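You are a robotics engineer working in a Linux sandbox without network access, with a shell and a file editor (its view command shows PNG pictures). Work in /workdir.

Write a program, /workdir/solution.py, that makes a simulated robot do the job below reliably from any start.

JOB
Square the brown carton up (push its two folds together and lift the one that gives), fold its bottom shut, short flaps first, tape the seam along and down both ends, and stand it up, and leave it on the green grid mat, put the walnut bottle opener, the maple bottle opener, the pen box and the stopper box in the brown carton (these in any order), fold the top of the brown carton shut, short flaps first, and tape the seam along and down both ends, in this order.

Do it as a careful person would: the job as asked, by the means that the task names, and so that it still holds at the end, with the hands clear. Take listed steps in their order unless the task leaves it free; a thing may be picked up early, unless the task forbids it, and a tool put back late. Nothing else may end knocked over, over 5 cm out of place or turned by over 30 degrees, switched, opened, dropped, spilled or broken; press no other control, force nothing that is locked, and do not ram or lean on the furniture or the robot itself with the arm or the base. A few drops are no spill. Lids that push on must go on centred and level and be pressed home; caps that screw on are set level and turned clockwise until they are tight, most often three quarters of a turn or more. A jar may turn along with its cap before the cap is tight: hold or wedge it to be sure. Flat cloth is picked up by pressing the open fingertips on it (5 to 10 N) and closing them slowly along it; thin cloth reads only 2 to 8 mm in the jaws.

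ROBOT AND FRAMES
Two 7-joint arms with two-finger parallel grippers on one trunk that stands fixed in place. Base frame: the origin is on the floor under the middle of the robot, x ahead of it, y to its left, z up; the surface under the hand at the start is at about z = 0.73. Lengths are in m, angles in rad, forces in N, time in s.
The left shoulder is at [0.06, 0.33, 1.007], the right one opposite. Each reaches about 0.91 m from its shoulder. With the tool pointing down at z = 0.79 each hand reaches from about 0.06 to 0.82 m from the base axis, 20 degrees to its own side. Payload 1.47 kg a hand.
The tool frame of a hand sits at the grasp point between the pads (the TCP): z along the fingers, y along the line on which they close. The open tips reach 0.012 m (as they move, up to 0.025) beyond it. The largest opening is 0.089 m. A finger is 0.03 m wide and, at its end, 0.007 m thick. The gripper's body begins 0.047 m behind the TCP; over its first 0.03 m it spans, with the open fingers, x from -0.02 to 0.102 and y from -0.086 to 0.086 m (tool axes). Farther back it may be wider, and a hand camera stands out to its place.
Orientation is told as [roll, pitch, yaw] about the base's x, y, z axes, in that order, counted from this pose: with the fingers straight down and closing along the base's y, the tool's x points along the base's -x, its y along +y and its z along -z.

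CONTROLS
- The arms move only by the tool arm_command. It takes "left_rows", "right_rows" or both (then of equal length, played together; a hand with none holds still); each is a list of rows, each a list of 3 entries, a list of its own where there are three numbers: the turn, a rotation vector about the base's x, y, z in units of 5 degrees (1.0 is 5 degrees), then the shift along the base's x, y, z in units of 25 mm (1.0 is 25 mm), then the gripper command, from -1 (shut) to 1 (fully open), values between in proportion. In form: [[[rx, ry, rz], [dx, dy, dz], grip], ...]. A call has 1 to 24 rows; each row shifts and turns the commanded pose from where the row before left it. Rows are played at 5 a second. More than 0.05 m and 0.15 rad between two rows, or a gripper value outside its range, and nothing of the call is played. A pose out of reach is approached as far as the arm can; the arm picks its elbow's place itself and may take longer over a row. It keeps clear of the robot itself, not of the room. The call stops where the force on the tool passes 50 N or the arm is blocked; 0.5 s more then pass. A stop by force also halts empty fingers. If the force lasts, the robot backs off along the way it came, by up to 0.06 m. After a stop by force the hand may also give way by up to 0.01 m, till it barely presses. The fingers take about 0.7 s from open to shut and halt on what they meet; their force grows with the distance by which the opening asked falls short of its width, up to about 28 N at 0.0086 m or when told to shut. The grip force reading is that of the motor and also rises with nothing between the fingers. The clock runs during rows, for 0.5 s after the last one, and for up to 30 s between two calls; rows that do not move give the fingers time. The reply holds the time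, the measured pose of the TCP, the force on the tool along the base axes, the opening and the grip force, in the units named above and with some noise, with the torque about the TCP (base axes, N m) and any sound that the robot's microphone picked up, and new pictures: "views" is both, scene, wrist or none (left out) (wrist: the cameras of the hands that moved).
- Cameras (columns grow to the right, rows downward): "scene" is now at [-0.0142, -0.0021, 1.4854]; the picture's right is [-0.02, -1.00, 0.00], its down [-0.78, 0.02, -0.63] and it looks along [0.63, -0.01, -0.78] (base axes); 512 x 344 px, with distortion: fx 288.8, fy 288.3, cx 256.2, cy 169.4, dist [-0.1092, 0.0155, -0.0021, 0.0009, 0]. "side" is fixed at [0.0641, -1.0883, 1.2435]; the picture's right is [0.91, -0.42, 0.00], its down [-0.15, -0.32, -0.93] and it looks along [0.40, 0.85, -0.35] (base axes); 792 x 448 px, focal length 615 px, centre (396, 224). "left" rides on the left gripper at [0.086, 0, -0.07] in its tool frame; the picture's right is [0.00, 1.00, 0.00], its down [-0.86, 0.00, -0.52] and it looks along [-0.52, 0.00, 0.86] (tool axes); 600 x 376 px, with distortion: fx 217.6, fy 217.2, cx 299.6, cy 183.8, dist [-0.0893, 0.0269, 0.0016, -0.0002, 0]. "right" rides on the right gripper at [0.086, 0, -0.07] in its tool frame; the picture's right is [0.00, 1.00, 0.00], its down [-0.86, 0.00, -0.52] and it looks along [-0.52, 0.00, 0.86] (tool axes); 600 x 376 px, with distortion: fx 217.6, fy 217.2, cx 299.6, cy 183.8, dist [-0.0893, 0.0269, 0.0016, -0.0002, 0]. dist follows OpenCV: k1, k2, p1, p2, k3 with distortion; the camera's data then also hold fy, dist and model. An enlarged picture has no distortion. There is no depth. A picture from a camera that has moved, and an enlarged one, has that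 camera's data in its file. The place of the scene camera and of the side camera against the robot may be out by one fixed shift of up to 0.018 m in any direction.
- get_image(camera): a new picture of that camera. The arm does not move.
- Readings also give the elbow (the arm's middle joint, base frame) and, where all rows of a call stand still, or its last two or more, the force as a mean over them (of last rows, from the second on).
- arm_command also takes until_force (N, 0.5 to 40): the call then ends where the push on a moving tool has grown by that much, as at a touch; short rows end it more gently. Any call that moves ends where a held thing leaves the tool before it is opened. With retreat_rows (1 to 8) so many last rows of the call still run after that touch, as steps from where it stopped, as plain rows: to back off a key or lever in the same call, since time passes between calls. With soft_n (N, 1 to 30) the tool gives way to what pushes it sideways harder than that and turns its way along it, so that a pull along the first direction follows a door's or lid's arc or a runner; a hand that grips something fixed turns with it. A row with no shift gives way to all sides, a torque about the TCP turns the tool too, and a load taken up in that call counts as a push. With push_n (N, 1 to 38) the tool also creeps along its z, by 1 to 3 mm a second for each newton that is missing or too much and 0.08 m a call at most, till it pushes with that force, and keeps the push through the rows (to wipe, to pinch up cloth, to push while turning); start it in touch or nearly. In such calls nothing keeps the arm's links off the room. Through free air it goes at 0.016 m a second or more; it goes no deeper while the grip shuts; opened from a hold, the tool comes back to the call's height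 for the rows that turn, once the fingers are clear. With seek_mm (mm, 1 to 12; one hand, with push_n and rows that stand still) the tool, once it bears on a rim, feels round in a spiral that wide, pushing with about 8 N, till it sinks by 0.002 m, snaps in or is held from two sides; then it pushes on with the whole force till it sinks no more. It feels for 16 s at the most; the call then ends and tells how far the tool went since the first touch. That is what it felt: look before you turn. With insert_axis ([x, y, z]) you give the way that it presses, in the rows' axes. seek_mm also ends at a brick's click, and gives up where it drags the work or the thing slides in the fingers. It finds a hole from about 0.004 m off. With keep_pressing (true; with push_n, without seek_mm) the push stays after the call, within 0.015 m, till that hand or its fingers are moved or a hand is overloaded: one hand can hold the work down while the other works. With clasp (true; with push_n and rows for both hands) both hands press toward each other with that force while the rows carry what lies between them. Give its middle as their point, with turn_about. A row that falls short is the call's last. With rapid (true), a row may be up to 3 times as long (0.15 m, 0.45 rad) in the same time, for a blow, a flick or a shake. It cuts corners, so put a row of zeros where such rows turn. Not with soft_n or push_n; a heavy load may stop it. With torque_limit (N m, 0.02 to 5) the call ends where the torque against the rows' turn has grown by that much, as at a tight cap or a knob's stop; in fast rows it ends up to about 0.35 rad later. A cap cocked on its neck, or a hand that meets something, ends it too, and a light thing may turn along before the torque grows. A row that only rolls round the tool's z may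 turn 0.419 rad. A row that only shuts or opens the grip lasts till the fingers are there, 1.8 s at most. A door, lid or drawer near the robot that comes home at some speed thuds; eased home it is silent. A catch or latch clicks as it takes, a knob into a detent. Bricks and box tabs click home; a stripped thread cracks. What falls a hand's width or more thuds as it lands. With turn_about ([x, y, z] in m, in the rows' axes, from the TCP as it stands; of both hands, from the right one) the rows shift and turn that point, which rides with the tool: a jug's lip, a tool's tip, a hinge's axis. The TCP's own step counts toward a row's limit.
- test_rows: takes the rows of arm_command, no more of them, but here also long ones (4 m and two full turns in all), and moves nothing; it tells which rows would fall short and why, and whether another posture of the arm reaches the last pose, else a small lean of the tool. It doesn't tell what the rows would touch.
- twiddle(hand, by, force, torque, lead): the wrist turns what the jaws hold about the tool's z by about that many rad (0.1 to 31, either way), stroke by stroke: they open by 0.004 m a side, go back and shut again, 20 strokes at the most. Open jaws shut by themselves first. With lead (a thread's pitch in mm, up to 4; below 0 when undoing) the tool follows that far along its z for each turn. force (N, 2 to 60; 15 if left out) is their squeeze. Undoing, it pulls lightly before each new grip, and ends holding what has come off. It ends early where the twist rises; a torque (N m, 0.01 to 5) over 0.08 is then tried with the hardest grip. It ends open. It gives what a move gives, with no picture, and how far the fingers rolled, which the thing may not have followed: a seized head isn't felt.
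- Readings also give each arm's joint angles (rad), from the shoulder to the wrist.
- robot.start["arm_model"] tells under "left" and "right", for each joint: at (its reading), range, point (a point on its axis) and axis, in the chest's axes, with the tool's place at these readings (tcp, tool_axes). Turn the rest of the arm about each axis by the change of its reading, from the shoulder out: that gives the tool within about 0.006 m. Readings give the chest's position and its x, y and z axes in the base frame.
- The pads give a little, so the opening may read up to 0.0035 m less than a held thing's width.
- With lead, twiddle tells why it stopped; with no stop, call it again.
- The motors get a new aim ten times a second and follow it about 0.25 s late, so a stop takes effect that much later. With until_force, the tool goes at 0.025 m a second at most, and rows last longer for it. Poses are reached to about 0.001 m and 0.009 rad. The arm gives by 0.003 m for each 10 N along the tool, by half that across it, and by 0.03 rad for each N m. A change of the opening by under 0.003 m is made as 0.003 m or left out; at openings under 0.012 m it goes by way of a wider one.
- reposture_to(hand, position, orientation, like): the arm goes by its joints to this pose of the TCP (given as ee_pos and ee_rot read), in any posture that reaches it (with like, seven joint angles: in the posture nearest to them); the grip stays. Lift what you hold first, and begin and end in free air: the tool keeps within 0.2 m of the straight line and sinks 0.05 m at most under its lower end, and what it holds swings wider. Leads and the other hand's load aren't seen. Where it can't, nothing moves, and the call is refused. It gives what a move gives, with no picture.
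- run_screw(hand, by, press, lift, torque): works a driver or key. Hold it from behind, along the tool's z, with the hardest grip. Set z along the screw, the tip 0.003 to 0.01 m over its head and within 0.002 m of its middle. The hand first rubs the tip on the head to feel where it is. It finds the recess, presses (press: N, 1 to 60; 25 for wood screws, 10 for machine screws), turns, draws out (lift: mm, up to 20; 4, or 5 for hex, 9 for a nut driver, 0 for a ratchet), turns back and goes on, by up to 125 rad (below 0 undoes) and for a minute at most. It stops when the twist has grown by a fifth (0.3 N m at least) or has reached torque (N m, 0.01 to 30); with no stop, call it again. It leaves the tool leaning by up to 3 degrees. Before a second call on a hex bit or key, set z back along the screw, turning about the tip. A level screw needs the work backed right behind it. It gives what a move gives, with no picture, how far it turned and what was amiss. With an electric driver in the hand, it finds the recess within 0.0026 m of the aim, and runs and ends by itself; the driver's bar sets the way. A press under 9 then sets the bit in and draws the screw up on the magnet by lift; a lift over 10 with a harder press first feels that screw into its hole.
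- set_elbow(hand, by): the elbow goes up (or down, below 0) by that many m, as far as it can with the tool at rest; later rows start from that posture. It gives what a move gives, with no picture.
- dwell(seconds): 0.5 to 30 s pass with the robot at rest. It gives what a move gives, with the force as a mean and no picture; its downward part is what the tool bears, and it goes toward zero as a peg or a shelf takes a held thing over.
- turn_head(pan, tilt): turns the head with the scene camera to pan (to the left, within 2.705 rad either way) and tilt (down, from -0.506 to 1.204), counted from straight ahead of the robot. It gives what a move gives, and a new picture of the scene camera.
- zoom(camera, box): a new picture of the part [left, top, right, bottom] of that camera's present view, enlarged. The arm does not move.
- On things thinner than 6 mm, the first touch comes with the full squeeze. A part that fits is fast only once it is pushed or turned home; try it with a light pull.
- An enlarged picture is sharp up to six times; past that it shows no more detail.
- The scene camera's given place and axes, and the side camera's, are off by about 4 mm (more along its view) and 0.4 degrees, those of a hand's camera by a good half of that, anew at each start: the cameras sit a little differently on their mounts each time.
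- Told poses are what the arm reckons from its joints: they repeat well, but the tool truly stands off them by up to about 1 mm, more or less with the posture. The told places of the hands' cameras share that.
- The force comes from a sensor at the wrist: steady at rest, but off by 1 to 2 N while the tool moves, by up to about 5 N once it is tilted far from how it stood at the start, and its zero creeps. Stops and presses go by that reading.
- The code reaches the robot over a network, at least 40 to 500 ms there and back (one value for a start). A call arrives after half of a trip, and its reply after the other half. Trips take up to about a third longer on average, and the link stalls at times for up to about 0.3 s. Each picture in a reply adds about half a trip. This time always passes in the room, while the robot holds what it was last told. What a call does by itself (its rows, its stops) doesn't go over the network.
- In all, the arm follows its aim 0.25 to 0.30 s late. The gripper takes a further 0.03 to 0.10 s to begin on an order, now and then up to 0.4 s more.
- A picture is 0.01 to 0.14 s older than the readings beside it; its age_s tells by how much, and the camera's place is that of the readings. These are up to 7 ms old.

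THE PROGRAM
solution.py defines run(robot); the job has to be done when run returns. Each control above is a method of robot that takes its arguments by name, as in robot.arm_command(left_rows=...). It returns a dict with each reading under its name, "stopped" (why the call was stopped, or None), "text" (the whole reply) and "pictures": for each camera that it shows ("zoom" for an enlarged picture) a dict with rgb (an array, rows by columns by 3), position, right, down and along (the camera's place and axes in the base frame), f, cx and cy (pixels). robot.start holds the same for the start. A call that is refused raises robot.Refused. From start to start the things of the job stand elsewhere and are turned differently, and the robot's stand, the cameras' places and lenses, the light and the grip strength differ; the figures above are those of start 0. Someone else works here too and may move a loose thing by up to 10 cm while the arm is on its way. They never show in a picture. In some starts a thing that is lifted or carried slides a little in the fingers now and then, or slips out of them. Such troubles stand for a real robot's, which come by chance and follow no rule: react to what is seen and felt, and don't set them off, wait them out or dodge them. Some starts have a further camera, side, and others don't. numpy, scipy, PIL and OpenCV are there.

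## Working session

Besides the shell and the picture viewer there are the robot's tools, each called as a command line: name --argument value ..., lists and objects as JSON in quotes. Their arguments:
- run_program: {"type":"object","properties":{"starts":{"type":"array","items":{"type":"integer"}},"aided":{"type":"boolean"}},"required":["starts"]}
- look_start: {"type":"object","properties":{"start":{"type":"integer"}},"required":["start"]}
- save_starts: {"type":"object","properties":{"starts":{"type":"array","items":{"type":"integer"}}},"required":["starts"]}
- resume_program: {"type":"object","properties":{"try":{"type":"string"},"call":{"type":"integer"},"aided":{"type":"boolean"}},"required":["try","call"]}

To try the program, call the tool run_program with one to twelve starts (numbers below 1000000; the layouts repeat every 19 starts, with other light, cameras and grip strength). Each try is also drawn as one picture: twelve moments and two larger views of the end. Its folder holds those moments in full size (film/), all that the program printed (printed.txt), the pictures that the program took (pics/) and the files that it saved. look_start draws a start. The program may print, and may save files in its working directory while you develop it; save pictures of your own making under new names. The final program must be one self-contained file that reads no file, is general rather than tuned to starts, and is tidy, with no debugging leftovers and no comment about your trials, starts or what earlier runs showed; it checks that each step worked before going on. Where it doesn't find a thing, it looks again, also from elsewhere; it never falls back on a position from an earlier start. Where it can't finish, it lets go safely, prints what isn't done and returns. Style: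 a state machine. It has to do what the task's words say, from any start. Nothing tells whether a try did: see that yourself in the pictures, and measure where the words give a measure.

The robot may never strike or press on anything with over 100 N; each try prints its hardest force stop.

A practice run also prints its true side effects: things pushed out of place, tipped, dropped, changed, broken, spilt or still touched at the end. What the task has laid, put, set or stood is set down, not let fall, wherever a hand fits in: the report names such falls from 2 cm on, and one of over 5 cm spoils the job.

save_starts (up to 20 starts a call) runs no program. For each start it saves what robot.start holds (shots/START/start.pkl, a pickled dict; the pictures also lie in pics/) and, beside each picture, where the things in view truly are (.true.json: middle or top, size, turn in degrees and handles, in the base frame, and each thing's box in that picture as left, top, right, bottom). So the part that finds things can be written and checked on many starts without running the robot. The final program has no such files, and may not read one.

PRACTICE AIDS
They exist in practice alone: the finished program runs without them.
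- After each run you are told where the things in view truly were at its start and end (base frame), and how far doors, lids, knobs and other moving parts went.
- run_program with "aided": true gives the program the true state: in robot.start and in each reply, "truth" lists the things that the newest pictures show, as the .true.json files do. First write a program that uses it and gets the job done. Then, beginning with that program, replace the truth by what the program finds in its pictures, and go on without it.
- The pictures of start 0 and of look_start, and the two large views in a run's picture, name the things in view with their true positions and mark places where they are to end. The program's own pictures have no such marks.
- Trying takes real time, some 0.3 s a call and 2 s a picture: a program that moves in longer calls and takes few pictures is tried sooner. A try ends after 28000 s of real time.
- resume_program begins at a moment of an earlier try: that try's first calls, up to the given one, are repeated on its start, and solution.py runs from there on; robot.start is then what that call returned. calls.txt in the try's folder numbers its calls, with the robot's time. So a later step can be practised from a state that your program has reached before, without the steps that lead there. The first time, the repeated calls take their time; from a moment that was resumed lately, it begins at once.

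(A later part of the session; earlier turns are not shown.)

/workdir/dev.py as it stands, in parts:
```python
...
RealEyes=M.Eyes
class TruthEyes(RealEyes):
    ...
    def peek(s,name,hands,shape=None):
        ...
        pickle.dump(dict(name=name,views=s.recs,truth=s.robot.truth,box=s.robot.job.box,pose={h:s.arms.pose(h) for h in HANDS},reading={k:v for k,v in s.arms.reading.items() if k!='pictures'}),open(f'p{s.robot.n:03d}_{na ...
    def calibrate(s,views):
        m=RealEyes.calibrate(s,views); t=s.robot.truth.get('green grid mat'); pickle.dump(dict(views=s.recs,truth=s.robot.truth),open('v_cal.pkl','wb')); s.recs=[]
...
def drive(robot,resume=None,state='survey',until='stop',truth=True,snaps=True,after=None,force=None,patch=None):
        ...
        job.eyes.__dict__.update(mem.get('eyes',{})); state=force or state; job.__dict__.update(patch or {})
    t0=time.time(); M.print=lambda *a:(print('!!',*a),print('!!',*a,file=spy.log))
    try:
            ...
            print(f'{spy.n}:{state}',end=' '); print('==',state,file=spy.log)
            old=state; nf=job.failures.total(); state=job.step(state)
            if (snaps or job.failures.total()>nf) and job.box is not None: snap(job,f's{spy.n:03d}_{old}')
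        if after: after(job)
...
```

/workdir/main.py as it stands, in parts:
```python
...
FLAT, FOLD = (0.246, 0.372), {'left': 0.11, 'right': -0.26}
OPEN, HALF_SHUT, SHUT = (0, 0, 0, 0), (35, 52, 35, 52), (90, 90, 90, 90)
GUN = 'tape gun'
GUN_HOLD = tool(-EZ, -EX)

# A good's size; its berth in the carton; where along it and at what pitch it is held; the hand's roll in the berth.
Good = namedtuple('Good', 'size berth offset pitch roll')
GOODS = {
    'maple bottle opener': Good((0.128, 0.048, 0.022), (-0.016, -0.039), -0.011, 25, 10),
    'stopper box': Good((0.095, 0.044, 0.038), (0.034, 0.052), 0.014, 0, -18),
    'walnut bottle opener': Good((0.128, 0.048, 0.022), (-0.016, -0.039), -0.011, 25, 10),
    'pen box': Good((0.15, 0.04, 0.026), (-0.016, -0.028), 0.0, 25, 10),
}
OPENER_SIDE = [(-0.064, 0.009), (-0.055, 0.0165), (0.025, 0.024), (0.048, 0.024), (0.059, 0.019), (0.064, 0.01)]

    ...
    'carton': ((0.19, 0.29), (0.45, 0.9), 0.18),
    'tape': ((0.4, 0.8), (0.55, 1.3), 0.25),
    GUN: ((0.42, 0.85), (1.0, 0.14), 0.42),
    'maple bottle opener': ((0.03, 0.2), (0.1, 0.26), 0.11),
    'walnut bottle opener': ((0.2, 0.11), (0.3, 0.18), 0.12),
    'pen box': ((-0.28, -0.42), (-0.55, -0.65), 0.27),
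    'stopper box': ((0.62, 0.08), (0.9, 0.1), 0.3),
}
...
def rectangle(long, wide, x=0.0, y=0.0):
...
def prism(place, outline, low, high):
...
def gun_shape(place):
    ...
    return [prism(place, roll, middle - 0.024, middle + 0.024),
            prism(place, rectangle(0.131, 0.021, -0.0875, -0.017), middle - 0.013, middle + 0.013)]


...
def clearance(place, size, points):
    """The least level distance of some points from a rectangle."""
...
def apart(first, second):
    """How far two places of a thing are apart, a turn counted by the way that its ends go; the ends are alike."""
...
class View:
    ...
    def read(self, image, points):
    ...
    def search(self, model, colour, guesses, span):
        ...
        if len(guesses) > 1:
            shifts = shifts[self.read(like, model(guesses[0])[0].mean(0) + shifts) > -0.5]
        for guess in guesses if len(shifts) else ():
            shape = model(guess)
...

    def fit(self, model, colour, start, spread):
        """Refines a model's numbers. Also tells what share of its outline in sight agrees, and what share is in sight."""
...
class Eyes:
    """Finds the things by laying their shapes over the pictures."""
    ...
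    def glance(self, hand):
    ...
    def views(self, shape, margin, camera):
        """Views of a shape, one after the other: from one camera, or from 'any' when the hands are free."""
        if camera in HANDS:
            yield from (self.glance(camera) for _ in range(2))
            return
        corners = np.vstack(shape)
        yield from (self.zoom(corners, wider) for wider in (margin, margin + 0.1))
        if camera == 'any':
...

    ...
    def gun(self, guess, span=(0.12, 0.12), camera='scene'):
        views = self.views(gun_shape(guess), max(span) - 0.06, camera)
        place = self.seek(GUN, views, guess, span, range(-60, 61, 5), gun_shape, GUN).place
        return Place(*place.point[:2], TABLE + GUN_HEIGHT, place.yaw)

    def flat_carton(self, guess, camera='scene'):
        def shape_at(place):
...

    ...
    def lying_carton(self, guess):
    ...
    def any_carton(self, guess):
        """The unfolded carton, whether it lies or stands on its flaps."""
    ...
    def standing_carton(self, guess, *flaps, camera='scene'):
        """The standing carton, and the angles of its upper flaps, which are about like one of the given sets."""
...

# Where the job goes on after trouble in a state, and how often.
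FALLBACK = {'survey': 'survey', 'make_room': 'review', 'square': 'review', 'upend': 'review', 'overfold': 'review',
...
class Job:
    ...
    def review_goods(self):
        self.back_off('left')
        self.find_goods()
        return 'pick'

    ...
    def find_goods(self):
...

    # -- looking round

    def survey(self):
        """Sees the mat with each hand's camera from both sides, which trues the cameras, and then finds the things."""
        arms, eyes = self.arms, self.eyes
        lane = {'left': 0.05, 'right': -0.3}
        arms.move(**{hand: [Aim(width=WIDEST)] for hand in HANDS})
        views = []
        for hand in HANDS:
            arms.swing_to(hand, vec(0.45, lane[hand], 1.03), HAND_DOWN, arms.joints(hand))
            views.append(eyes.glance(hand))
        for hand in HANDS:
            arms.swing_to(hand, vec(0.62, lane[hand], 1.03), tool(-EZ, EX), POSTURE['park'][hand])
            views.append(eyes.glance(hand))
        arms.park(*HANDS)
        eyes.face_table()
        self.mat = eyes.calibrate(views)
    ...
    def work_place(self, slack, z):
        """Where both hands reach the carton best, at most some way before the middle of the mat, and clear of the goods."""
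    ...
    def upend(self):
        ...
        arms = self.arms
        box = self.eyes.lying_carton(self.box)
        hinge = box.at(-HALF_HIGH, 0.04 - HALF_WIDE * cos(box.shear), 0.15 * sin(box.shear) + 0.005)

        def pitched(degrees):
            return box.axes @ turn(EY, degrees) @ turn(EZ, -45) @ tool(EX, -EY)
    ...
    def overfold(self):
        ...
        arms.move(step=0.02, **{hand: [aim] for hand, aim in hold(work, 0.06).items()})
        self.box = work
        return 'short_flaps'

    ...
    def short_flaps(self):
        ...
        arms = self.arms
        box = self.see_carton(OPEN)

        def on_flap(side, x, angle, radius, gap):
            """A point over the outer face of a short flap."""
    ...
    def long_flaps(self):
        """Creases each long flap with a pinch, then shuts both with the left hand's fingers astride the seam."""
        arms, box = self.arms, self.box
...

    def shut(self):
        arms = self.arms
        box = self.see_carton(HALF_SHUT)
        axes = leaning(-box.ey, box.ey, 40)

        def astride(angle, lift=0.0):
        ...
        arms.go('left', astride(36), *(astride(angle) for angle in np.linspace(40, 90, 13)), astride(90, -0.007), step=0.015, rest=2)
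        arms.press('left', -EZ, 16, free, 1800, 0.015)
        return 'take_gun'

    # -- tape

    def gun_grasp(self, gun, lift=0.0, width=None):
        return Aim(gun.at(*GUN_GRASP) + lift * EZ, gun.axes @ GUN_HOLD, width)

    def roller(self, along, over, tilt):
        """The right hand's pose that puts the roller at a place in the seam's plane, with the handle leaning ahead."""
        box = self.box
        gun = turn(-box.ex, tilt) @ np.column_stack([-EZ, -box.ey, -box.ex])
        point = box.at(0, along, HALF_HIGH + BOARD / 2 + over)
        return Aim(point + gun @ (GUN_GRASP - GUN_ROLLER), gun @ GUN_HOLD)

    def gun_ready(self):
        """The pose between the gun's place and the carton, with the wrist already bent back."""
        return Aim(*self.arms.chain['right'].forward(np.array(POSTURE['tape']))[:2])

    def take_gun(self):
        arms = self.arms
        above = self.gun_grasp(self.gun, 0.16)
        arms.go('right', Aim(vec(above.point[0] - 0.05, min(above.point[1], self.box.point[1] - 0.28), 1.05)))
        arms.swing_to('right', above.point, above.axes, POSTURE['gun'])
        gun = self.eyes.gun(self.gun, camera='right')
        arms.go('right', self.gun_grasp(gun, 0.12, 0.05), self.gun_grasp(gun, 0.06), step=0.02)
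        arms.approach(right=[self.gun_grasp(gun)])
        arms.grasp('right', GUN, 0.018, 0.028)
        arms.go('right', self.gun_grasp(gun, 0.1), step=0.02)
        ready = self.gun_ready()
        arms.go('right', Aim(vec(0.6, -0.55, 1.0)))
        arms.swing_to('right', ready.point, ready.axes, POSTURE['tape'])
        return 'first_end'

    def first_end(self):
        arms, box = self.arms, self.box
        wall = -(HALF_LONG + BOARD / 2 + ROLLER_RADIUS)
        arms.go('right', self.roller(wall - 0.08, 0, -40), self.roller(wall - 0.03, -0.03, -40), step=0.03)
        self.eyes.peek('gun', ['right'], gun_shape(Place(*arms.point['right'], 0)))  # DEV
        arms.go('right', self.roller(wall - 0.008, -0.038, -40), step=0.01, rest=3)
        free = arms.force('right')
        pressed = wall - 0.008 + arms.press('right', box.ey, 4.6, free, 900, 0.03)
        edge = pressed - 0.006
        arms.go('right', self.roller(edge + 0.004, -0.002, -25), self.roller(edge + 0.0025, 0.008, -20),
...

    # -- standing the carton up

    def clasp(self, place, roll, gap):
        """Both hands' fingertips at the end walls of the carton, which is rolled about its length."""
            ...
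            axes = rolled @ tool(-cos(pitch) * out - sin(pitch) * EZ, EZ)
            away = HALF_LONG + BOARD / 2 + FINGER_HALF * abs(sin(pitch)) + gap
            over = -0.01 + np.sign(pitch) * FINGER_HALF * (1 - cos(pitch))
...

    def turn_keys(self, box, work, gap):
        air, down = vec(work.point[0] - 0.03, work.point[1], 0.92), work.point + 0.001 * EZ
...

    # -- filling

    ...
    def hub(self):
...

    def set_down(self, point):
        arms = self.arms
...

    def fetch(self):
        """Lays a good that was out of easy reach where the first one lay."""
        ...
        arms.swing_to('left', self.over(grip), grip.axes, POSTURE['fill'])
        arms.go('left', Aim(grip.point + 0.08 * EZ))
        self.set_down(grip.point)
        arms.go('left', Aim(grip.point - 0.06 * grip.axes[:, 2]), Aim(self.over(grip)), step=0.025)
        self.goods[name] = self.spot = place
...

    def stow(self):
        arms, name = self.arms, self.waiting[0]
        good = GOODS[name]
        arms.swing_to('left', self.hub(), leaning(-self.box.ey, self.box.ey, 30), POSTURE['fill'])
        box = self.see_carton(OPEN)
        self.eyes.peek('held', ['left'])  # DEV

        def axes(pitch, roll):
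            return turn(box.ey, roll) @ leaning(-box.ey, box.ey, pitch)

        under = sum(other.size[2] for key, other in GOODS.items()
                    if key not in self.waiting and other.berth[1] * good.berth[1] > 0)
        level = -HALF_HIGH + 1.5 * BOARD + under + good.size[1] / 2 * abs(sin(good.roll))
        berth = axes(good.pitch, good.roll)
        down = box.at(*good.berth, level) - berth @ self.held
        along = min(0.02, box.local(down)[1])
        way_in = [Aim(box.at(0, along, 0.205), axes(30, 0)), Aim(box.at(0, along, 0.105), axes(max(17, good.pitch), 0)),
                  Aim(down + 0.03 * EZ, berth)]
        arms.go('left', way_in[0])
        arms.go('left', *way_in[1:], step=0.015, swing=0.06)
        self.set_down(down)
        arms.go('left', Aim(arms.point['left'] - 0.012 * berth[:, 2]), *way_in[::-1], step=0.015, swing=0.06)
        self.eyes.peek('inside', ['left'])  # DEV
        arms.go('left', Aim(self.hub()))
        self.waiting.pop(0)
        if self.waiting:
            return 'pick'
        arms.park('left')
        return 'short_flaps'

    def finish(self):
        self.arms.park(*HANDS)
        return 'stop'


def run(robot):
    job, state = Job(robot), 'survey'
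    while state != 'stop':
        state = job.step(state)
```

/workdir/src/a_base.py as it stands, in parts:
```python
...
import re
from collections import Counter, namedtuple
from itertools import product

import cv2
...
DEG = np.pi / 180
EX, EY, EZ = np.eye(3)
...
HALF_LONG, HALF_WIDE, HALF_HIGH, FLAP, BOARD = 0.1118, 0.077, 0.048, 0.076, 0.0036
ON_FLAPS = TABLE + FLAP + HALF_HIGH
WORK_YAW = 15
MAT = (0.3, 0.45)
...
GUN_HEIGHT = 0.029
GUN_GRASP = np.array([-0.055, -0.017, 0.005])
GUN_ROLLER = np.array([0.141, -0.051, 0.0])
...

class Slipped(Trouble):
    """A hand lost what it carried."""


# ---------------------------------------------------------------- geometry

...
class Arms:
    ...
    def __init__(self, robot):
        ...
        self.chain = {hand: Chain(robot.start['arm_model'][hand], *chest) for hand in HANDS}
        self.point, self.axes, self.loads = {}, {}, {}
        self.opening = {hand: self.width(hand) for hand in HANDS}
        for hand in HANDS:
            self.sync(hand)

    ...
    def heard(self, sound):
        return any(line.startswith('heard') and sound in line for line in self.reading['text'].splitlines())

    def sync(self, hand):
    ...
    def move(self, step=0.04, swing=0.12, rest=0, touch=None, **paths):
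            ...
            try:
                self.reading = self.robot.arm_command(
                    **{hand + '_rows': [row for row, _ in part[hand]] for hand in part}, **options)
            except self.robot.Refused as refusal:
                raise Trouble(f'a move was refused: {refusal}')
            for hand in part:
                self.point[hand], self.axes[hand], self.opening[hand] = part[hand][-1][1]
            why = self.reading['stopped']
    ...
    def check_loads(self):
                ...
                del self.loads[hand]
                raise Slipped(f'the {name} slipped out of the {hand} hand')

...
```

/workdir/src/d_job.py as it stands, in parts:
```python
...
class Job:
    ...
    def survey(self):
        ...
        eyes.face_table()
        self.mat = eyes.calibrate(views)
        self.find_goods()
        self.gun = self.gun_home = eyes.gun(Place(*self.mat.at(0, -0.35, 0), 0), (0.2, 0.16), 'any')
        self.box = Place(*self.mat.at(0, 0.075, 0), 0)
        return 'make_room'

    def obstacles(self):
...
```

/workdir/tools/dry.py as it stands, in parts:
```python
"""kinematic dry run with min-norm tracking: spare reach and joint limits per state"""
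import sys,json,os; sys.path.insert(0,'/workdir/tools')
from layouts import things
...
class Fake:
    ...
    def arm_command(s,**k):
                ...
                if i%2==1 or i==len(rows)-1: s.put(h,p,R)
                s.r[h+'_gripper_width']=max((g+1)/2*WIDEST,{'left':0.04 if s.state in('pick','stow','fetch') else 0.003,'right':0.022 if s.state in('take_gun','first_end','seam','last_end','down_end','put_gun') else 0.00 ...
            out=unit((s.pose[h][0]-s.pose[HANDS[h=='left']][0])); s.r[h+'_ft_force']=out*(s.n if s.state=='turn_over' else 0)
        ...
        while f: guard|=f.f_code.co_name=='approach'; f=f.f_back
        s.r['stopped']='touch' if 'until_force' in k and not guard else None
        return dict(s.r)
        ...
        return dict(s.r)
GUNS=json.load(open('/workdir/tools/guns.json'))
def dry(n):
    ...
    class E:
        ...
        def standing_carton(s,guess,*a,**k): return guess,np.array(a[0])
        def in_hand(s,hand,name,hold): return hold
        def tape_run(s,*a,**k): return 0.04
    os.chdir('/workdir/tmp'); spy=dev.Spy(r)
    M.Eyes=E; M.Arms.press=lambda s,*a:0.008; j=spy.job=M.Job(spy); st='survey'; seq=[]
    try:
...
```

```bash
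cd /workdir && cp -r src tmp/src_before_054 && python3 - <<'E'
import re
def sub(path, pairs):
    s=open(path).read()
    for a,b in pairs:
        assert s.count(a)==1,(path,a,s.count(a))
        s=s.replace(a,b)
    open(path,'w').write(s)

sub('src/a_base.py',[
("from collections import Counter, namedtuple\n","from collections import Counter, namedtuple\nfrom contextlib import suppress\n"),
("GUN_GRASP = np.array([-0.055, -0.017, 0.005])","GUN_GRASP = np.array([-0.055, -0.017, 0.002])"),
("ON_FLAPS = TABLE + FLAP + HALF_HIGH\n","TOP, END = HALF_HIGH + BOARD / 2, HALF_LONG + BOARD / 2\nON_FLAPS = TABLE + FLAP + HALF_HIGH\n"),
('''class Slipped(Trouble):
    """A hand lost what it carried."""


''',''),
("raise Slipped(","raise Trouble("),
("        self.point, self.axes, self.loads = {}, {}, {}\n","        self.point, self.axes, self.loads = {}, {}, {}\n        self.sounds = ''\n"),
('''        return any(line.startswith('heard') and sound in line for line in self.reading['text'].splitlines())
''','''        """Whether a sound was picked up since this was last asked."""
        sounds, self.sounds = self.sounds, ''
        return sound in sounds
'''),
('''            try:
                self.reading = self.robot.arm_command(
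                    **{hand + '_rows': [row for row, _ in part[hand]] for hand in part}, **options)
            except self.robot.Refused as refusal:
                raise Trouble(f'a move was refused: {refusal}')
''','''            self.reading = self.robot.arm_command(**{hand + '_rows': [row for row, _ in part[hand]] for hand in part}, **options)
            self.sounds += ' '.join(re.findall('^heard.*', self.reading['text'], re.MULTILINE))
'''),
('''            except self.robot.Refused as refusal:
                if not splits:
                    raise Trouble(f'a change of posture was refused: {refusal}')
''','''            except self.robot.Refused:
                if not splits:
                    raise
'''),
])

sub('src/b_things.py',[
("OPEN, HALF_SHUT, SHUT = (0, 0, 0, 0), (35, 52, 35, 52), (90, 90, 90, 90)","OPEN, SHORTS_IN, HALF_SHUT, SHUT = (0, 0, 0, 0), (10, 50, 10, 50), (35, 52, 35, 52), (90, 90, 90, 90)"),
("""    'maple bottle opener': Good((0.128, 0.048, 0.022), (-0.016, -0.039), -0.011, 25, 10),
    'stopper box': Good((0.095, 0.044, 0.038), (0.034, 0.052), 0.014, 0, -18),
    'walnut bottle opener': Good((0.128, 0.048, 0.022), (-0.016, -0.039), -0.011, 25, 10),
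    'pen box': Good((0.15, 0.04, 0.026), (-0.016, -0.028), 0.0, 25, 10),
}
""","""    'maple bottle opener': Good((0.128, 0.048, 0.022), (-0.016, -0.04), -0.011, 25, 10),
    'stopper box': Good((0.095, 0.044, 0.038), (0.035, 0.053), 0.014, 0, -18),
    'walnut bottle opener': Good((0.128, 0.048, 0.022), (-0.016, -0.04), -0.011, 25, 10),
    'pen box': Good((0.15, 0.04, 0.026), (-0.016, -0.025), 0.0, 25, 10),
}
BERTH_YAW = 7
"""),
("    'tape': ((0.4, 0.8), (0.55, 1.3), 0.25),\n",""),
("    GUN: ((0.42, 0.85), (1.0, 0.14), 0.42),\n","    GUN: ((0.42, 0.85), (1.0, 0.14), 0.42),\n    'handle': ((0.55, 0.12), (1.15, 0.15), 0.24),\n"),
("'pen box': ((-0.28, -0.42), (-0.55, -0.65), 0.27)","'pen box': ((-0.22, -0.35), (-0.55, -0.65), 0.27)"),
("'stopper box': ((0.62, 0.08), (0.9, 0.1), 0.3)","'stopper box': ((0.56, 0.07), (0.9, 0.1), 0.3)"),
("GUN_HOLD = tool(-EZ, -EX)\n","GUN_HOLD = tool(-EZ, -EX)\nHANDLE = 0.131, 0.021, -0.0875, -0.017\n"),
("rectangle(0.131, 0.021, -0.0875, -0.017), middle","rectangle(*HANDLE), middle"),
])

sub('src/c_eyes.py',[
("""            shifts = shifts[self.read(like, model(guesses[0])[0].mean(0) + shifts) > -0.5]
""","""            probes = model(guesses[0])[0].mean(0) + np.pad(rectangle(0.03, 0.03) + [(0, 0)], ((0, 0), (0, 1)))
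            shifts = shifts[self.read(like, probes + shifts[:, None]).max(axis=1) > -0.3]
"""),
("""        if camera in HANDS:
            yield from (self.glance(camera) for _ in range(2))
            return
""","""        if camera in HANDS:
            yield self.glance(camera)
            self.arms.shift(camera, 0.04 * (EZ - EX))
            yield self.glance(camera)
"""),
('''"""Views of a shape, one after the other: from one camera, or from 'any' when the hands are free."""''',
 '''"""Views of a shape, one after the other: beginning with a hand's, or ending with one if 'any' hand is free."""'''),
("range(-60, 61, 5), gun_shape","range(-180, 180, 6), gun_shape"),
("""    def flat_carton(self, guess, camera='scene'):""",'''    def gun_in_hand(self):
        """Where the handle shows the right hand to be on the gun: x, y and z, then its pitch and yaw."""
        point, axes = self.arms.pose('right')
        handle = prism(Place(0, 0, 0, 0), rectangle(*HANDLE), -0.0105, 0.0115)

        def model(numbers):
            hold = turn(EZ, numbers[4]) @ turn(EY, numbers[3]) @ GUN_HOLD
            return [point + (handle - numbers[:3]) @ hold @ axes.T]

        for _ in range(2):
            view = self.glance('right')
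            fits = [view.fit(model, 'handle', vec(*GUN_GRASP, pitch, 0), vec(0.004, 0.003, 0.004, 8, 3)) for pitch in (0, -8)]
            numbers, agreed, _ = max(fits, key=lambda fit: fit[1])
            if agreed > 0.6:
                return numbers
        raise Trouble('the tape gun is not in the fingers as it should be')

    def tape_shares(self, box, hand):
        """How much of the nearer half of the seam, and of the top of the end wall under a hand, has tape on it."""
        view, side = self.glance(hand), SIDE[hand]
        seam = [box.at(0, side * along, TOP) for along in np.linspace(0, 0.1, 21)]
        wall = [box.at(0, side * END, TOP - down) for down in np.linspace(0.01, 0.03, 11)]
        warmth = cv2.GaussianBlur(view.tint.sum(2), (0, 0), 1)
        shares = []
        for line in (seam, wall):
            across = view.read(warmth, np.array(line)[:, None] + np.outer([-0.045, -0.008, 0.008, 0.045], box.ex))
            shares.append(np.mean(across[:, 1:3].min(axis=1) - across[:, ::3].mean(axis=1) > 0.15))
        return shares

    def flat_carton(self, guess, camera='scene'):'''),
])

s=open('src/d_job.py').read()
def between(a,b,new):
    global s
    i=s.index(a); j=s.index(b,i); s=s[:i]+new+s[j:]
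between("# Where the job goes on after","    # -- looking round",'''STEPS = ('square the carton', 'fold and tape its bottom', 'stand it up on the mat',
         *(f'put the {name} in' for name in GOODS), 'fold and tape its top', 'leave the tape gun in its place')

# The state that takes over after trouble in a state; any other state is tried again.
FALLBACK = {
    **dict.fromkeys(('make_room', 'square', 'upend', 'overfold'), 'review'),
    **dict.fromkeys(('short_flaps', 'long_flaps', 'shut', 'check_tape', 'turn_over', 'shift_carton'), 'review_carton'),
    **dict.fromkeys(('first_end', 'seam', 'last_end', 'down_end'), 'leave_seam'),
    **dict.fromkeys(('take_gun', 'put_gun'), 'review_gun'),
    **dict.fromkeys(('pick', 'fetch', 'stow'), 'review_goods'),
}
MOST_VISITS = 7


class Job:
    """The state machine: each state is a method that returns the name of the next one."""

    def __init__(self, robot):
        self.robot = robot
        self.arms = Arms(robot)
        self.eyes = Eyes(robot, self.arms)
        self.visits = Counter()
        self.done = set()
        self.mat = self.box = self.work = None
        self.upright = self.holding_flaps = False
        # The gun: where it lies and belongs; the hand's pose on it, as planned with and as first seen.
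        self.gun = self.gun_home = self.hold = self.first_seen = None
        # Taping: the force with the roller in free air, the height at which it presses, and where the seam ends.
        self.free = self.ride = self.far = None
        # The goods still to pack and their places; a free spot within easy reach; how the present one is held.
        self.waiting, self.goods = list(GOODS), {}
        self.spot = self.choice = self.held = None

    def step(self, state):
        where = state, self.upright, len(self.waiting)
        self.visits[where] += 1
        if self.visits[where] > MOST_VISITS:
            return 'give_up'
        try:
            return getattr(self, state)()
        except (Trouble, self.robot.Refused) as trouble:
            print(f'{state}: {trouble}')
            return FALLBACK.get(state, state)

    # -- after trouble

    def back_off(self, *hands):
        """Lowers what the hands hold till it stands, opens them a little, draws them back and parks them."""
        arms = self.arms
        for hand in hands:
            arms.sync(hand)
            if arms.loads.pop(hand, None):
                arms.shift(hand, (TABLE - arms.point[hand][2]) * EZ, step=0.005, touch=4)
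        arms.move(**{hand: [Aim(width=min(arms.width(hand) + 0.02, WIDEST), rows=4)] for hand in hands})
        back = {hand: arms.point[hand] - 0.04 * arms.axes[hand][:, 2] for hand in hands if arms.point[hand][2] < 1.04}
        if back:
            with suppress(Trouble, self.robot.Refused):
                arms.move(step=0.02, **{hand: [Aim(point), Aim(vec(*point[:2], max(1.04, point[2])))] for hand, point in back.items()})
        arms.park(*hands)

    def review(self):
        """Sees how far the carton has been opened and stood up."""
        self.back_off(*HANDS)
        self.box = self.eyes.any_carton(self.mat)
        if self.box.point[2] > TABLE:
            return 'overfold'
        return 'upend' if self.box.shear > 35 else 'make_room'

    def review_carton(self):
        """Sees where the carton stands and how far its flaps are folded."""
        self.back_off(*HANDS)
        self.holding_flaps = False
        self.box, flaps = self.eyes.standing_carton(self.box, OPEN, SHORTS_IN, HALF_SHUT, SHUT, camera='any')
        if abs(self.box.shear - 90) > 8 and max(flaps) < 25 and not self.upright:
            return 'overfold'
        if apart(self.box, self.work) > 0.03:
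            return 'shift_carton'
        if self.upright and self.waiting:
            return 'pick'
        if min(flaps) > 75:
            return 'check_tape'
        return 'shut' if min(flaps) > 22 else 'short_flaps'

    def review_gun(self):
        if 'right' in self.arms.loads:
            return 'put_gun'
        self.back_off('right')
        self.gun = self.eyes.gun(self.gun_home, (0.25, 0.3), 'scene' if self.holding_flaps else 'any')
        return 'take_gun'

    def review_goods(self):
        arms, name = self.arms, self.waiting[0]
        if 'left' in arms.loads:
            arms.go('left', Aim(vec(*arms.point['left'][:2], self.hub()[2])), step=0.02)
            return 'fetch'
        over_carton = clearance(self.box, (2 * HALF_WIDE, 2 * HALF_LONG), arms.point['left'][None]) < 0.02
        self.back_off('left')
        try:
            self.goods[name] = self.find_good(name)
        except Trouble:
            if not over_carton:
                raise
            print(f'the {name} fell over the carton and is not on the table')
            self.done.add(f'put the {self.waiting.pop(0)} in')
        return 'review_carton'

    def give_up(self):
        """Sets down what the hands hold and takes them away."""
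        last = [move for hand, move in zip(HANDS, (self.fetch, self.put_gun)) if hand in self.arms.loads]
        for move in (*last, lambda: self.back_off(*HANDS)):
            with suppress(Trouble, self.robot.Refused):
                move()
        print('Not done:', '; '.join(step for step in STEPS if step not in self.done))
        return 'stop'

''')
s=s.replace('''    # -- looking round

''','''    # -- looking round

    def see_carton(self, *expected):
        """Finds the standing carton anew; it has to be square, at the work place, and its upper flaps about as expected."""
        box, flaps = self.eyes.standing_carton(self.box, *expected)
        self.box = Place(*box.point, box.yaw)
        if abs(box.shear - 90) > 8 or np.abs(flaps - np.array(expected)).min(axis=0).max() > 25:
            raise Trouble('the carton is not folded as it should be')
        if apart(box, self.work) > 0.035:
            raise Trouble('the carton is not at the work place')
        return self.box

    def find_good(self, name):
        return self.eyes.good(name, Place(*self.mat.at(0.04, 0.38, 0), 0), (0.28, 0.33), 'any')

''')
between("        arms.move(**{hand: [Aim(width=WIDEST)] for hand in HANDS})\n        views = []","        for hand in HANDS:\n            arms.swing_to(hand, vec(0.62",'''        if self.visits['survey', False, len(GOODS)] > 1:
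            for hand in HANDS:
                arms.swing_to(hand, LOOKOUT[hand] + 0.1 * (hand == 'left') * EY, HAND_DOWN, POSTURE['lookout'][hand])
        arms.move(**{hand: [Aim(vec(0.45, lane[hand], 1.03), HAND_DOWN, WIDEST)] for hand in HANDS})
        views = [eyes.glance(hand) for hand in HANDS]
''')
s=s.replace("        self.find_goods()\n        self.gun = self.gun_home","        self.goods = {name: self.find_good(name) for name in GOODS}\n        self.gun = self.gun_home")
s=s.replace("        box = self.eyes.lying_carton(self.box)\n","        box = self.eyes.lying_carton(self.box)\n        if box.shear < 35:\n            raise Trouble('the carton has not stayed open')\n")
s=s.replace("        self.box = work\n        return 'short_flaps'","        self.box = self.work = work\n        return 'short_flaps'")
s=s.replace("""        box = self.see_carton(OPEN)

        def on_flap""","""        box = self.see_carton(OPEN, SHORTS_IN)
        self.done.add('square the carton')

        def on_flap""")
s=s.replace('''        """Creases each long flap with a pinch, then shuts both with the left hand's fingers astride the seam."""''','''        """Creases each long flap with a pinch, so that it stays leaning in over the short ones."""''')
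s=s.replace("""    def shut(self):
        arms = self.arms
        box = self.see_carton(HALF_SHUT)
""",'''    def shut(self):
        """Presses both long flaps flat with the left hand's fingers astride the seam, and holds them so."""
        arms = self.arms
        box = self.see_carton(HALF_SHUT, SHUT)
''')
s=s.replace("        arms.press('left', -EZ, 16, free, 1800, 0.015)\n","        arms.press('left', -EZ, 16, free, 1800, 0.015)\n        self.holding_flaps = True\n")
between("    # -- tape\n","    # -- standing the carton up",'''    # -- tape

    def gun_grasp(self, gun, lift=0.0, width=None):
        return Aim(gun.at(*GUN_GRASP) + lift * EZ, gun.axes @ GUN_HOLD, width)

    def gun_ready(self):
        """The pose between the gun's place and the carton, with the wrist already bent back."""
        return Aim(*self.arms.chain['right'].forward(np.array(POSTURE['tape']))[:2])

    def roller(self, along, over, tilt):
        """The right hand's pose that puts the roller at a place in the seam's plane, with the handle leaning ahead."""
        box = self.box
        gun = turn(-box.ex, tilt) @ np.column_stack([-EZ, -box.ey, -box.ex])
        return Aim(box.at(0, along, TOP + over) + gun @ (self.hold.point - GUN_ROLLER), gun @ self.hold.axes)

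    def roller_place(self):
        """Where the roller is, in the numbers that roller() takes."""
        point, axes = self.arms.pose('right')
        gun = self.box.axes.T @ axes @ self.hold.axes.T
        _, along, height = self.box.local(point) - gun @ (self.hold.point - GUN_ROLLER)
        return along, height - TOP, np.arctan2(-gun[1, 0], -gun[2, 0]) / DEG

    def see_hold(self):
        """Takes account of how the gun has shifted in the fingers, unless that is too much to tape with."""
        _, _, deeper, pitch, _ = self.eyes.gun_in_hand() - self.first_seen
        if abs(pitch) > 6.5 or abs(deeper) > 0.008:
            raise Trouble('the tape gun has turned in the fingers')
        self.hold = Aim(GUN_GRASP + deeper * EZ, turn(EY, pitch) @ GUN_HOLD)

    def find_gun_below(self, gun):
        self.arms.go('right', Aim(gun.at(-0.02, 0, 0.15), gun.axes @ GUN_HOLD, WIDEST), step=0.03)
        return self.eyes.gun(gun, camera='right')

    def take_gun(self):
        arms = self.arms
        above = self.gun_grasp(self.gun, 0.16)
        if np.linalg.norm(arms.point['right'] - above.point) > 0.1:
            arms.go('right', Aim(vec(above.point[0] - 0.05, min(above.point[1], self.box.point[1] - 0.28), 1.05)))
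            arms.swing_to('right', above.point, above.axes, POSTURE['gun'])
        gun = self.find_gun_below(self.gun)
        if apart(gun, self.gun) > 0.03:
            self.gun_home = gun
        self.gun = gun
        arms.go('right', self.gun_grasp(gun, 0.12, 0.05), self.gun_grasp(gun, 0.06), step=0.02)
        arms.approach(right=[self.gun_grasp(gun)])
        self.done.discard(STEPS[-1])
        arms.grasp('right', GUN, 0.018, 0.028)
        self.first_seen = self.eyes.gun_in_hand()
        arms.go('right', self.gun_grasp(gun, 0.02), step=0.005)
        arms.go('right', self.gun_grasp(gun, 0.12), step=0.012)
        if not self.holding_flaps:
            return 'put_gun'
        ready = self.gun_ready()
        arms.go('right', Aim(vec(0.6, -0.55, 1.0)), step=0.02)
        arms.swing_to('right', ready.point, ready.axes, POSTURE['tape'])
        self.see_hold()
        return 'first_end'

    def first_end(self):
        """Sticks the tape to the right end wall and rolls it up that wall and onto the seam."""
        arms, box = self.arms, self.box
        wall = -END - ROLLER_RADIUS
        arms.go('right', self.roller(wall - 0.08, 0, -40), self.roller(wall - 0.03, -0.03, -40), step=0.03)
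        self.see_hold()
        arms.go('right', self.roller(wall - 0.008, -0.038, -40), step=0.01, rest=3)
        edge = wall - 0.014 + arms.press('right', box.ey, 4.6, arms.force('right'), 900, 0.03)
        arms.heard('rip')
        arms.go('right', self.roller(edge + 0.004, -0.002, -25), self.roller(edge + 0.0025, 0.009, -20),
                self.roller(edge + 0.005, 0.018, -10), self.roller(edge + 0.03, 0.018, 10), step=0.005, swing=0.1, rest=3)
        if not arms.heard('rip'):
            raise Trouble('the tape did not stick to the end wall')
        self.free = arms.force('right')
        ride = 0.018 - arms.press('right', -EZ, 5.5, self.free, 3000, 0.016)
        longer = (self.roller_place()[1] - ROLLER_RADIUS) / cos(10)
        self.hold = Aim(self.hold.point - longer * EX, self.hold.axes)
        self.ride, self.far = ride - longer * cos(10), edge + longer * sin(40) - 2 * wall
        arms.go('right', self.roller(-0.04, self.ride, 10), step=0.005)
        return 'seam'

    def seam(self):
        """The left hand makes way, and the roller goes along the seam, kept pressing."""
        arms, box = self.arms, self.box
        self.holding_flaps = False
        arms.shift('left', 0.025 * EZ, step=0.005)
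        arms.go('left', Aim(box.at(0, 0.25, 0.17)), Aim(vec(0.55, 0.33, 1.2), leaning(-box.ey, box.ey, 10), 0.045))
        for leg in np.split(np.linspace((-0.04, 10), (self.far - 0.022, 65), 16)[1:], 3):
            arms.go('right', *(self.roller(along, self.ride - 0.002 * sin(tilt) ** 2, tilt) for along, tilt in leg), step=0.009, rest=2)
            self.ride -= arms.press('right', -EZ, 5.2, self.free, 1500, 0.01)
        return 'last_end'

    def last_end(self):
        """The left hand holds the carton down by its middle, since the roller is about to push it sideways."""
        arms, box = self.arms, self.box
        back = unit(box.ey - box.ex)
        axes = leaning(-back, back, 17)
        tips = box.at(0, 0, TOP) - axes @ vec(-FINGER_HALF, 0, tip_reach(0.045))
        arms.go('left', Aim(box.at(0, 0.2, 0.31), axes), Aim(box.at(0, 0.07, 0.21)), Aim(tips + 0.05 * EZ), Aim(tips + 0.004 * EZ), rest=3)
        arms.press('left', -EZ, 13, arms.force('left'), 1500, 0.028)
        return 'down_end'

    def down_end(self):
        """Rolls the tape over the edge and down the left end wall, and tips the gun till its blade cuts."""
        arms, box, far = self.arms, self.box, self.far
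        arms.go('right', self.roller(far - 0.012, self.ride - 0.002, 66), self.roller(far - 0.004, 0.004, 67),
                self.roller(far - 0.001, -0.003, 68), self.roller(far - 0.001, -0.01, 70), step=0.003, rest=3)
        wall = far - 0.001 - arms.press('right', -box.ey, 5.2, self.free, 900, 0.016)
        arms.go('right', self.roller(wall, -0.044, 70), step=0.005, rest=2)
        arms.heard('snap')
        for tilt in (50, 41, 37, 32, 27):
            arms.go('right', self.roller(wall + max(0.0, 0.0273 * sin(66 - tilt) - 0.012), -0.044, tilt), swing=0.06, rest=2)
            if arms.heard('snap'):
                return 'leave_seam'
        raise Trouble('no cut was heard')

    def leave_seam(self):
        """Takes the gun off the carton, then the left hand unless it holds the flaps, and the gun back the way it came."""
        arms, box = self.arms, self.box
        along, over, tilt = self.roller_place()
        if over < 0.025:
            along += np.sign(along) * np.interp(abs(along), [HALF_LONG - 0.01, END], [0, 0.025])
            arms.go('right', self.roller(along, over + 0.004, tilt), self.roller(along, 0.03, 60 if along > 0.1 else tilt), step=0.015)
        if not self.holding_flaps and arms.point['left'][2] < box.point[2] + 0.2:
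            arms.shift('left', 0.03 * EZ, step=0.01)
            arms.go('left', Aim(box.at(0, 0.07, 0.21)), Aim(box.at(0, 0.2, 0.31)), Aim(vec(0.5, 0.33, 1.2)))
        way_back = (0.05, 0.07, 40), (-0.1, 0.07, 0), (-0.24, 0.04, -30)
        arms.go('right', *(self.roller(*key) for key in way_back if key[0] < along), self.gun_ready())
        return 'put_gun' if 'right' in arms.loads else 'review_gun'

    def put_gun(self):
        arms, home = self.arms, self.gun_home
        above = self.gun_grasp(home, 0.22)
        arms.swing_to('right', above.point, above.axes, POSTURE['gun'])
        arms.go('right', self.gun_grasp(home, 0.02), step=0.02, rest=2)
        arms.go('right', self.gun_grasp(home, -0.002), step=0.003, touch=7)
        arms.release('right', 0.05)
        arms.go('right', Aim(arms.point['right'] + 0.07 * EZ), step=0.02)
        self.gun = self.find_gun_below(home)
        if self.holding_flaps or apart(self.gun, home) > 0.025:
            return 'take_gun'
        self.done.add(STEPS[-1])
        arms.go('right', self.gun_grasp(home, 0.25))
        return 'check_tape'

    def check_tape(self):
        """Looks at the seam and at both end walls; where tape is missing, another strip is laid."""
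        arms = self.arms
        box = self.see_carton(SHUT)
        shares = []
        for hand in HANDS:
            out = SIDE[hand] * box.ey
            arms.swing_to(hand, box.at(0, SIDE[hand] * 0.19, 0.15), leaning(out, out, 25), POSTURE['fold'][hand])
            arms.go(hand, Aim(width=WIDEST))
            shares += self.eyes.tape_shares(box, hand)
        arms.move(**{hand: [Aim(box.at(0, SIDE[hand] * 0.27, 0.19))] for hand in HANDS})
        if min(shares) < 0.8:
            print('the tape does not cover the seam and both ends')
            arms.park(*HANDS)
            return 'shut'
        self.done.add('fold and tape its ' + ('top' if self.upright else 'bottom'))
        return 'finish' if self.upright else 'turn_over'

''')
s=s.replace("away = HALF_LONG + BOARD / 2 + FINGER_HALF","away = END + FINGER_HALF")
between("    def turn_keys(","    # -- filling",'''    def carry(self, box, keys):
        """Clasps the carton, carries it through some places and rolls, sets it down at the last and lets go."""
        arms = self.arms

        def both(*poses):
            aims = [self.clasp(*pose) for pose in poses]
            return {hand: [aim[hand] for aim in aims] for hand in HANDS}

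        for hand, aim in self.clasp(box, 0, 0.06).items():
            arms.swing_to(hand, aim.point + 0.1 * EZ, aim.axes, POSTURE['clasp'][hand])
        arms.move(step=0.025, rest=2, **both((box, 0, 0.05), (box, 0, 0.008)))
        free = {hand: arms.force(hand) for hand in HANDS}
        for gap in np.arange(-0.002, -0.016, -0.002):
            arms.move(step=0.004, rest=2, **both((box, 0, gap)))
            if min(SIDE[hand] * box.ey @ (arms.force(hand) - free[hand]) for hand in HANDS) > 7:
                break
        else:
            raise Trouble('the carton was not between the hands')
        goal, roll = keys[-1]
        keys = [(Place(*box.at(0, 0, 0.025), box.yaw), 0), *keys[:-1], (Place(*goal.at(0, 0, 0.03), goal.yaw), roll)]
        arms.move(step=0.015, swing=0.1, **both(*((*key, gap) for key in keys)))
        arms.move(step=0.005, **both((Place(*goal.at(0, 0, 0.001), goal.yaw), roll, gap)))
        arms.move(step=0.003, **both((goal, roll, 0.01)))
        arms.move(**{hand: [Aim(aim.point + 0.02 * EZ), Aim(aim.point + 0.22 * EZ)] for hand, aim in self.clasp(goal, roll, 0.04).items()})
        self.box = self.work = goal

    def turn_over(self):
        work = self.work_place(0.042, TABLE + HALF_HIGH + 0.002)
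        air = Place(work.point[0] - 0.03, work.point[1], 0.92, work.yaw)
        self.carry(self.see_carton(SHUT), [(air, roll) for roll in range(10, 181, 10)] + [(work, 180)])
        self.upright = True
        self.arms.park(*HANDS)
        self.see_carton(OPEN)
        self.done.add('stand it up on the mat')
        return 'pick'

    def shift_carton(self):
        """Brings a carton that has been moved back to the work place."""
        self.carry(self.box, [(self.work, 0)])
        return 'review_carton'

''')
between("    def set_down(self, point):","    def fetch(self):",'''    def set_down(self, point, slack):
        """Lowers the good to a point, and lets go where it touches unless that is too far above."""
        arms = self.arms
        arms.go('left', Aim(rows=2))
        arms.go('left', Aim(point - 0.008 * EZ), step=0.003, touch=2.5)
        if arms.point['left'][2] - point[2] > slack:
            raise Trouble(f'the {self.waiting[0]} met something on its way down')
        arms.release('left', arms.width('left') + 0.009)

''')
s=s.replace("""        arms.go('left', Aim(grip.point + 0.08 * EZ))
        self.set_down(grip.point)
""","""        arms.go('left', Aim(grip.point + 0.08 * EZ), Aim(grip.point + 0.04 * EZ), step=0.025)
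        self.set_down(grip.point, 0.05)
""")
between("    def stow(self):","def run(robot)",'''    def stow(self):
        """Lays the good in its berth: the stopper box on the floor at one end, the others on each other at the other."""
        arms, name = self.arms, self.waiting[0]
        good = GOODS[name]
        arms.swing_to('left', self.hub(), leaning(-self.box.ey, self.box.ey, 30), POSTURE['fill'])
        box = self.see_carton(OPEN)

        def axes(pitch, roll, yaw):
            return turn(EZ, yaw) @ turn(box.ey, roll) @ leaning(-box.ey, box.ey, pitch)

        under = sum(other.size[2] for key, other in GOODS.items()
                    if key not in self.waiting and other.berth[1] * good.berth[1] > 0)
        level = -HALF_HIGH + 1.5 * BOARD + under + good.size[1] / 2 * abs(sin(good.roll))
        berth = axes(good.pitch, good.roll, BERTH_YAW)
        down = box.at(*good.berth, level) - berth @ self.held
        along = min(0.02, box.local(down)[1])
        way_in = [Aim(box.at(0, along, 0.205), axes(30, 0, 0)), Aim(box.at(0, along, 0.105), axes(max(17, good.pitch), 0, 0)),
                  Aim(down + 0.03 * EZ, berth)]
        arms.go('left', way_in[0], rest=2)
        try:
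            if arms.go('left', *way_in[1:], step=0.008, swing=0.04, touch=5):
                raise Trouble(f'the {name} met something on its way into the carton')
            self.set_down(down, 0.02)
            arms.shift('left', -0.012 * berth[:, 2], step=0.015)
        finally:
            way_out = [aim for aim in way_in[:0:-1] if aim.point[2] > arms.point['left'][2]]
            arms.go('left', *way_out, way_in[0], step=0.015, swing=0.06)
        self.done.add(f'put the {self.waiting.pop(0)} in')
        self.eyes.peek('inside', ['left'])  # DEV
        arms.go('left', Aim(self.hub()))
        if self.waiting:
            return 'pick'
        arms.park('left')
        return 'short_flaps'

    def finish(self):
        self.arms.park(*HANDS)
        print('The job is done.')
        return 'stop'


''')
open('src/d_job.py','w').write(s)

sub('dev.py',[
("nf=job.failures.total(); state=job.step(state)","nf=len(said); state=job.step(state)"),
("job.failures.total()>nf","len(said)>nf and state!='stop'"),
("t0=time.time(); M.print=lambda *a:(print('!!',*a),print('!!',*a,file=spy.log))","t0=time.time(); said=[]; M.print=lambda *a:(said.append(a),print('!!',*a),print('!!',*a,file=spy.log))"),
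("    def calibrate(s,views):",'''    def gun_in_hand(s):
        s.recs=[]; n=None
        try: n=RealEyes.gun_in_hand(s); return n
        finally:
            t=s.robot.truth.get('red tape gun'); p,R=s.arms.pose('right'); o=''
            if t: c=R.T@(np.array(t['centre'])-p); e=R.T@(np.array(t['handles'][0])-p)-c; o=f"true {np.round(c*1000,1)} {np.degrees(np.arctan2(e[2],e[0])):.1f}"
            print('   hold',None if n is None else np.round(n*[1e3,1e3,1e3,1,1],1),o,file=s.robot.log,flush=True)
            pickle.dump(dict(views=s.recs,truth=s.robot.truth,pose={h:s.arms.pose(h) for h in HANDS}),open(f'p{s.robot.n:03d}_gun.pkl','wb')); s.recs=[]
    def tape_shares(s,box,hand):
        s.recs=[]; r=RealEyes.tape_shares(s,box,hand); print('   tape',hand,np.round(r,2),file=s.robot.log,flush=True)
        pickle.dump(dict(views=s.recs,truth=s.robot.truth,box=box),open(f'p{s.robot.n:03d}_tape.pkl','wb')); s.recs=[]; return r
    def calibrate(s,views):'''),
])
sub('tools/dry.py',[
("        def in_hand(s,hand,name,hold): return hold\n        def tape_run(s,*a,**k): return 0.04\n","        def gun_in_hand(s): return np.zeros(5)\n        def tape_shares(s,*a): return [1,1]\n"),
("('take_gun','first_end','seam','last_end','down_end','put_gun')","('take_gun','first_end','seam','last_end','down_end','leave_seam','put_gun')"),
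("M.Arms.press=lambda s,*a:0.008;","M.Arms.press=press; M.print=lambda *a:None;"),
("GUNS=json","def press(s,hand,way,n,free,k,most):\n    d=0 if most==0.01 else 0.006 if k==3000 else 0.008; s.shift(hand,d*way); return d\nGUNS=json"),
])
E
cat > tools/build.py <<'E'
"""src/*.py -> main.py (development); with 'final', also -> solution.py without the DEV lines"""
import glob,sys
s=''.join(open(f).read() for f in sorted(glob.glob('/workdir/src/*.py')))
open('/workdir/main.py','w').write(s)
if 'final' in sys.argv: open('/workdir/solution.py','w').write(''.join(l for l in s.splitlines(True) if '# DEV' not in l))
E
python3 tools/build.py && time python3 tools/dry.py 0 2 10
```

```text
0 [ 0.55 -0.15] 22 ['TROUBLE stow the maple bottle opener met something on its way into the carton'] 
2 [ 0.596 -0.192] 23 ['drag', 'TROUBLE stow the maple bottle opener met something on its way into the carton'] square:1027 lreach -0.003; square:1032 lreach 0.006; square:1060 lreach -0.008; upend:1089 lreach 0.003; upend:1091 lreach 0.005; last_end:1290 lreach 0.006; leave_seam:1316 lreach 0.007; check_tape:1347 rreach 0.001
10 [ 0.528 -0.1  ] 26 ['drag', 'TROUBLE stow the maple bottle opener met something on its way into the carton'] /workdir/dev.py:46: UserWarning: Gimbal lock detected. Setting third angle to zero since it is not possible to uniquely determine all angles.
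  try: r=f(**k)

real	0m4.362s
user	0m4.410s
sys	0m0.056s
```

```bash
cd /workdir && sed -i "s/'touch' if 'until_force' in k and not guard else None/'touch' if k.get('until_force',5)!=5 and not guard else None/; s/^import sys,json,os;/import warnings; warnings.simplefilter('ignore'); import sys,json,os;/" tools/dry.py && sed -i "s/leaning(out, out, 25), POSTURE\['fold'\]\[hand\])/leaning(out, out - 0.5 * box.ex, 28), POSTURE['fold'][hand])/" src/d_job.py && python3 tools/build.py && time python3 tools/dry.py
```

```text
0 [ 0.55 -0.15] 37 [] 
1 [ 0.55 -0.15] 37 [] 
2 [ 0.596 -0.192] 40 ['drag', 'fetch sto'] square:1027 lreach -0.003; square:1032 lreach 0.006; square:1060 lreach -0.008; upend:1089 lreach 0.003; upend:1091 lreach 0.005; last_end:1290 lreach 0.006; leave_seam:1316 lreach 0.007; picksto:1463 lreach 0.005; picksto:1464 lreach 0.005; picksto:1468 lreach 0.005; stowsto:1522 lreach 0.006; stowsto:1483 lreach 0.006; stowsto:1484 lreach 0.006; stowsto:1487 lreach 0.007; stowsto:1528 lreach 0.006
3 [ 0.55 -0.15] 41 ['drag'] 
4 [ 0.55 -0.1 ] 39 [] 
5 [ 0.55 -0.15] 37 [] 
6 [ 0.55 -0.15] 40 ['fetch sto'] 
7 [ 0.596 -0.15 ] 38 ['drag'] 
8 [ 0.55 -0.15] 38 [] 
9 [ 0.55  -0.179] 38 ['drag'] 
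10 [ 0.528 -0.1  ] 40 ['drag'] 
11 [ 0.55 -0.1 ] 40 [] picksto:1456 lreach 0.005
12 [ 0.55 -0.17] 41 ['fetch sto'] 
13 [ 0.55 -0.15] 39 ['fetch sto'] 
14 [ 0.55 -0.15] 38 ['drag'] 
15 [ 0.55 -0.15] 39 ['fetch sto'] 
16 [ 0.55 -0.15] 41 ['drag', 'fetch sto'] pickpen:1456 lreach 0.006
17 [ 0.55  -0.165] 37 [] 
18 [ 0.596 -0.15 ] 39 ['fetch pen'] 
real	0m37.152s
user	0m37.223s
sys	0m0.112s
```

```bash
cd /workdir && python3 - <<'E'
s=open('src/d_job.py').read()
a=s.index("        if self.visits['survey'"); b=s.index("        arms.move(**{hand: [Aim(vec(0.45, lane")
s=s[:a]+s[b:]
s=s.replace("""from both sides, which trues the cameras, and then finds the things.\"\"\"""","""from both sides, which trues the cameras.\"\"\"""")
s=s.replace("""        self.mat = eyes.calibrate(views)
        self.goods = {name: self.find_good(name) for name in GOODS}
        self.gun = self.gun_home = eyes.gun(""","""        self.mat = eyes.calibrate(views)
        return 'find_things'

    def find_things(self):
        self.goods = {name: self.find_good(name) for name in GOODS}
        self.gun = self.gun_home = self.eyes.gun(""")
s=s.replace("FALLBACK = {\n","FALLBACK = {\n    'survey': 'review_mat',\n")
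s=s.replace('''    def review(self):
''','''    def review_mat(self):
        for hand in HANDS[::-1]:
            self.arms.swing_to(hand, LOOKOUT[hand], HAND_DOWN, POSTURE['lookout'][hand])
        return 'survey'

    def review(self):
''')
open('src/d_job.py','w').write(s)
E
python3 tools/build.py && python3 tools/dry.py 0
cat solution.py
```

```text
0 [ 0.55 -0.15] 37 [] 
import sys; sys.path.insert(0,'/workdir')
from dev import *
def run(robot): drive(robot,snaps=False)
```

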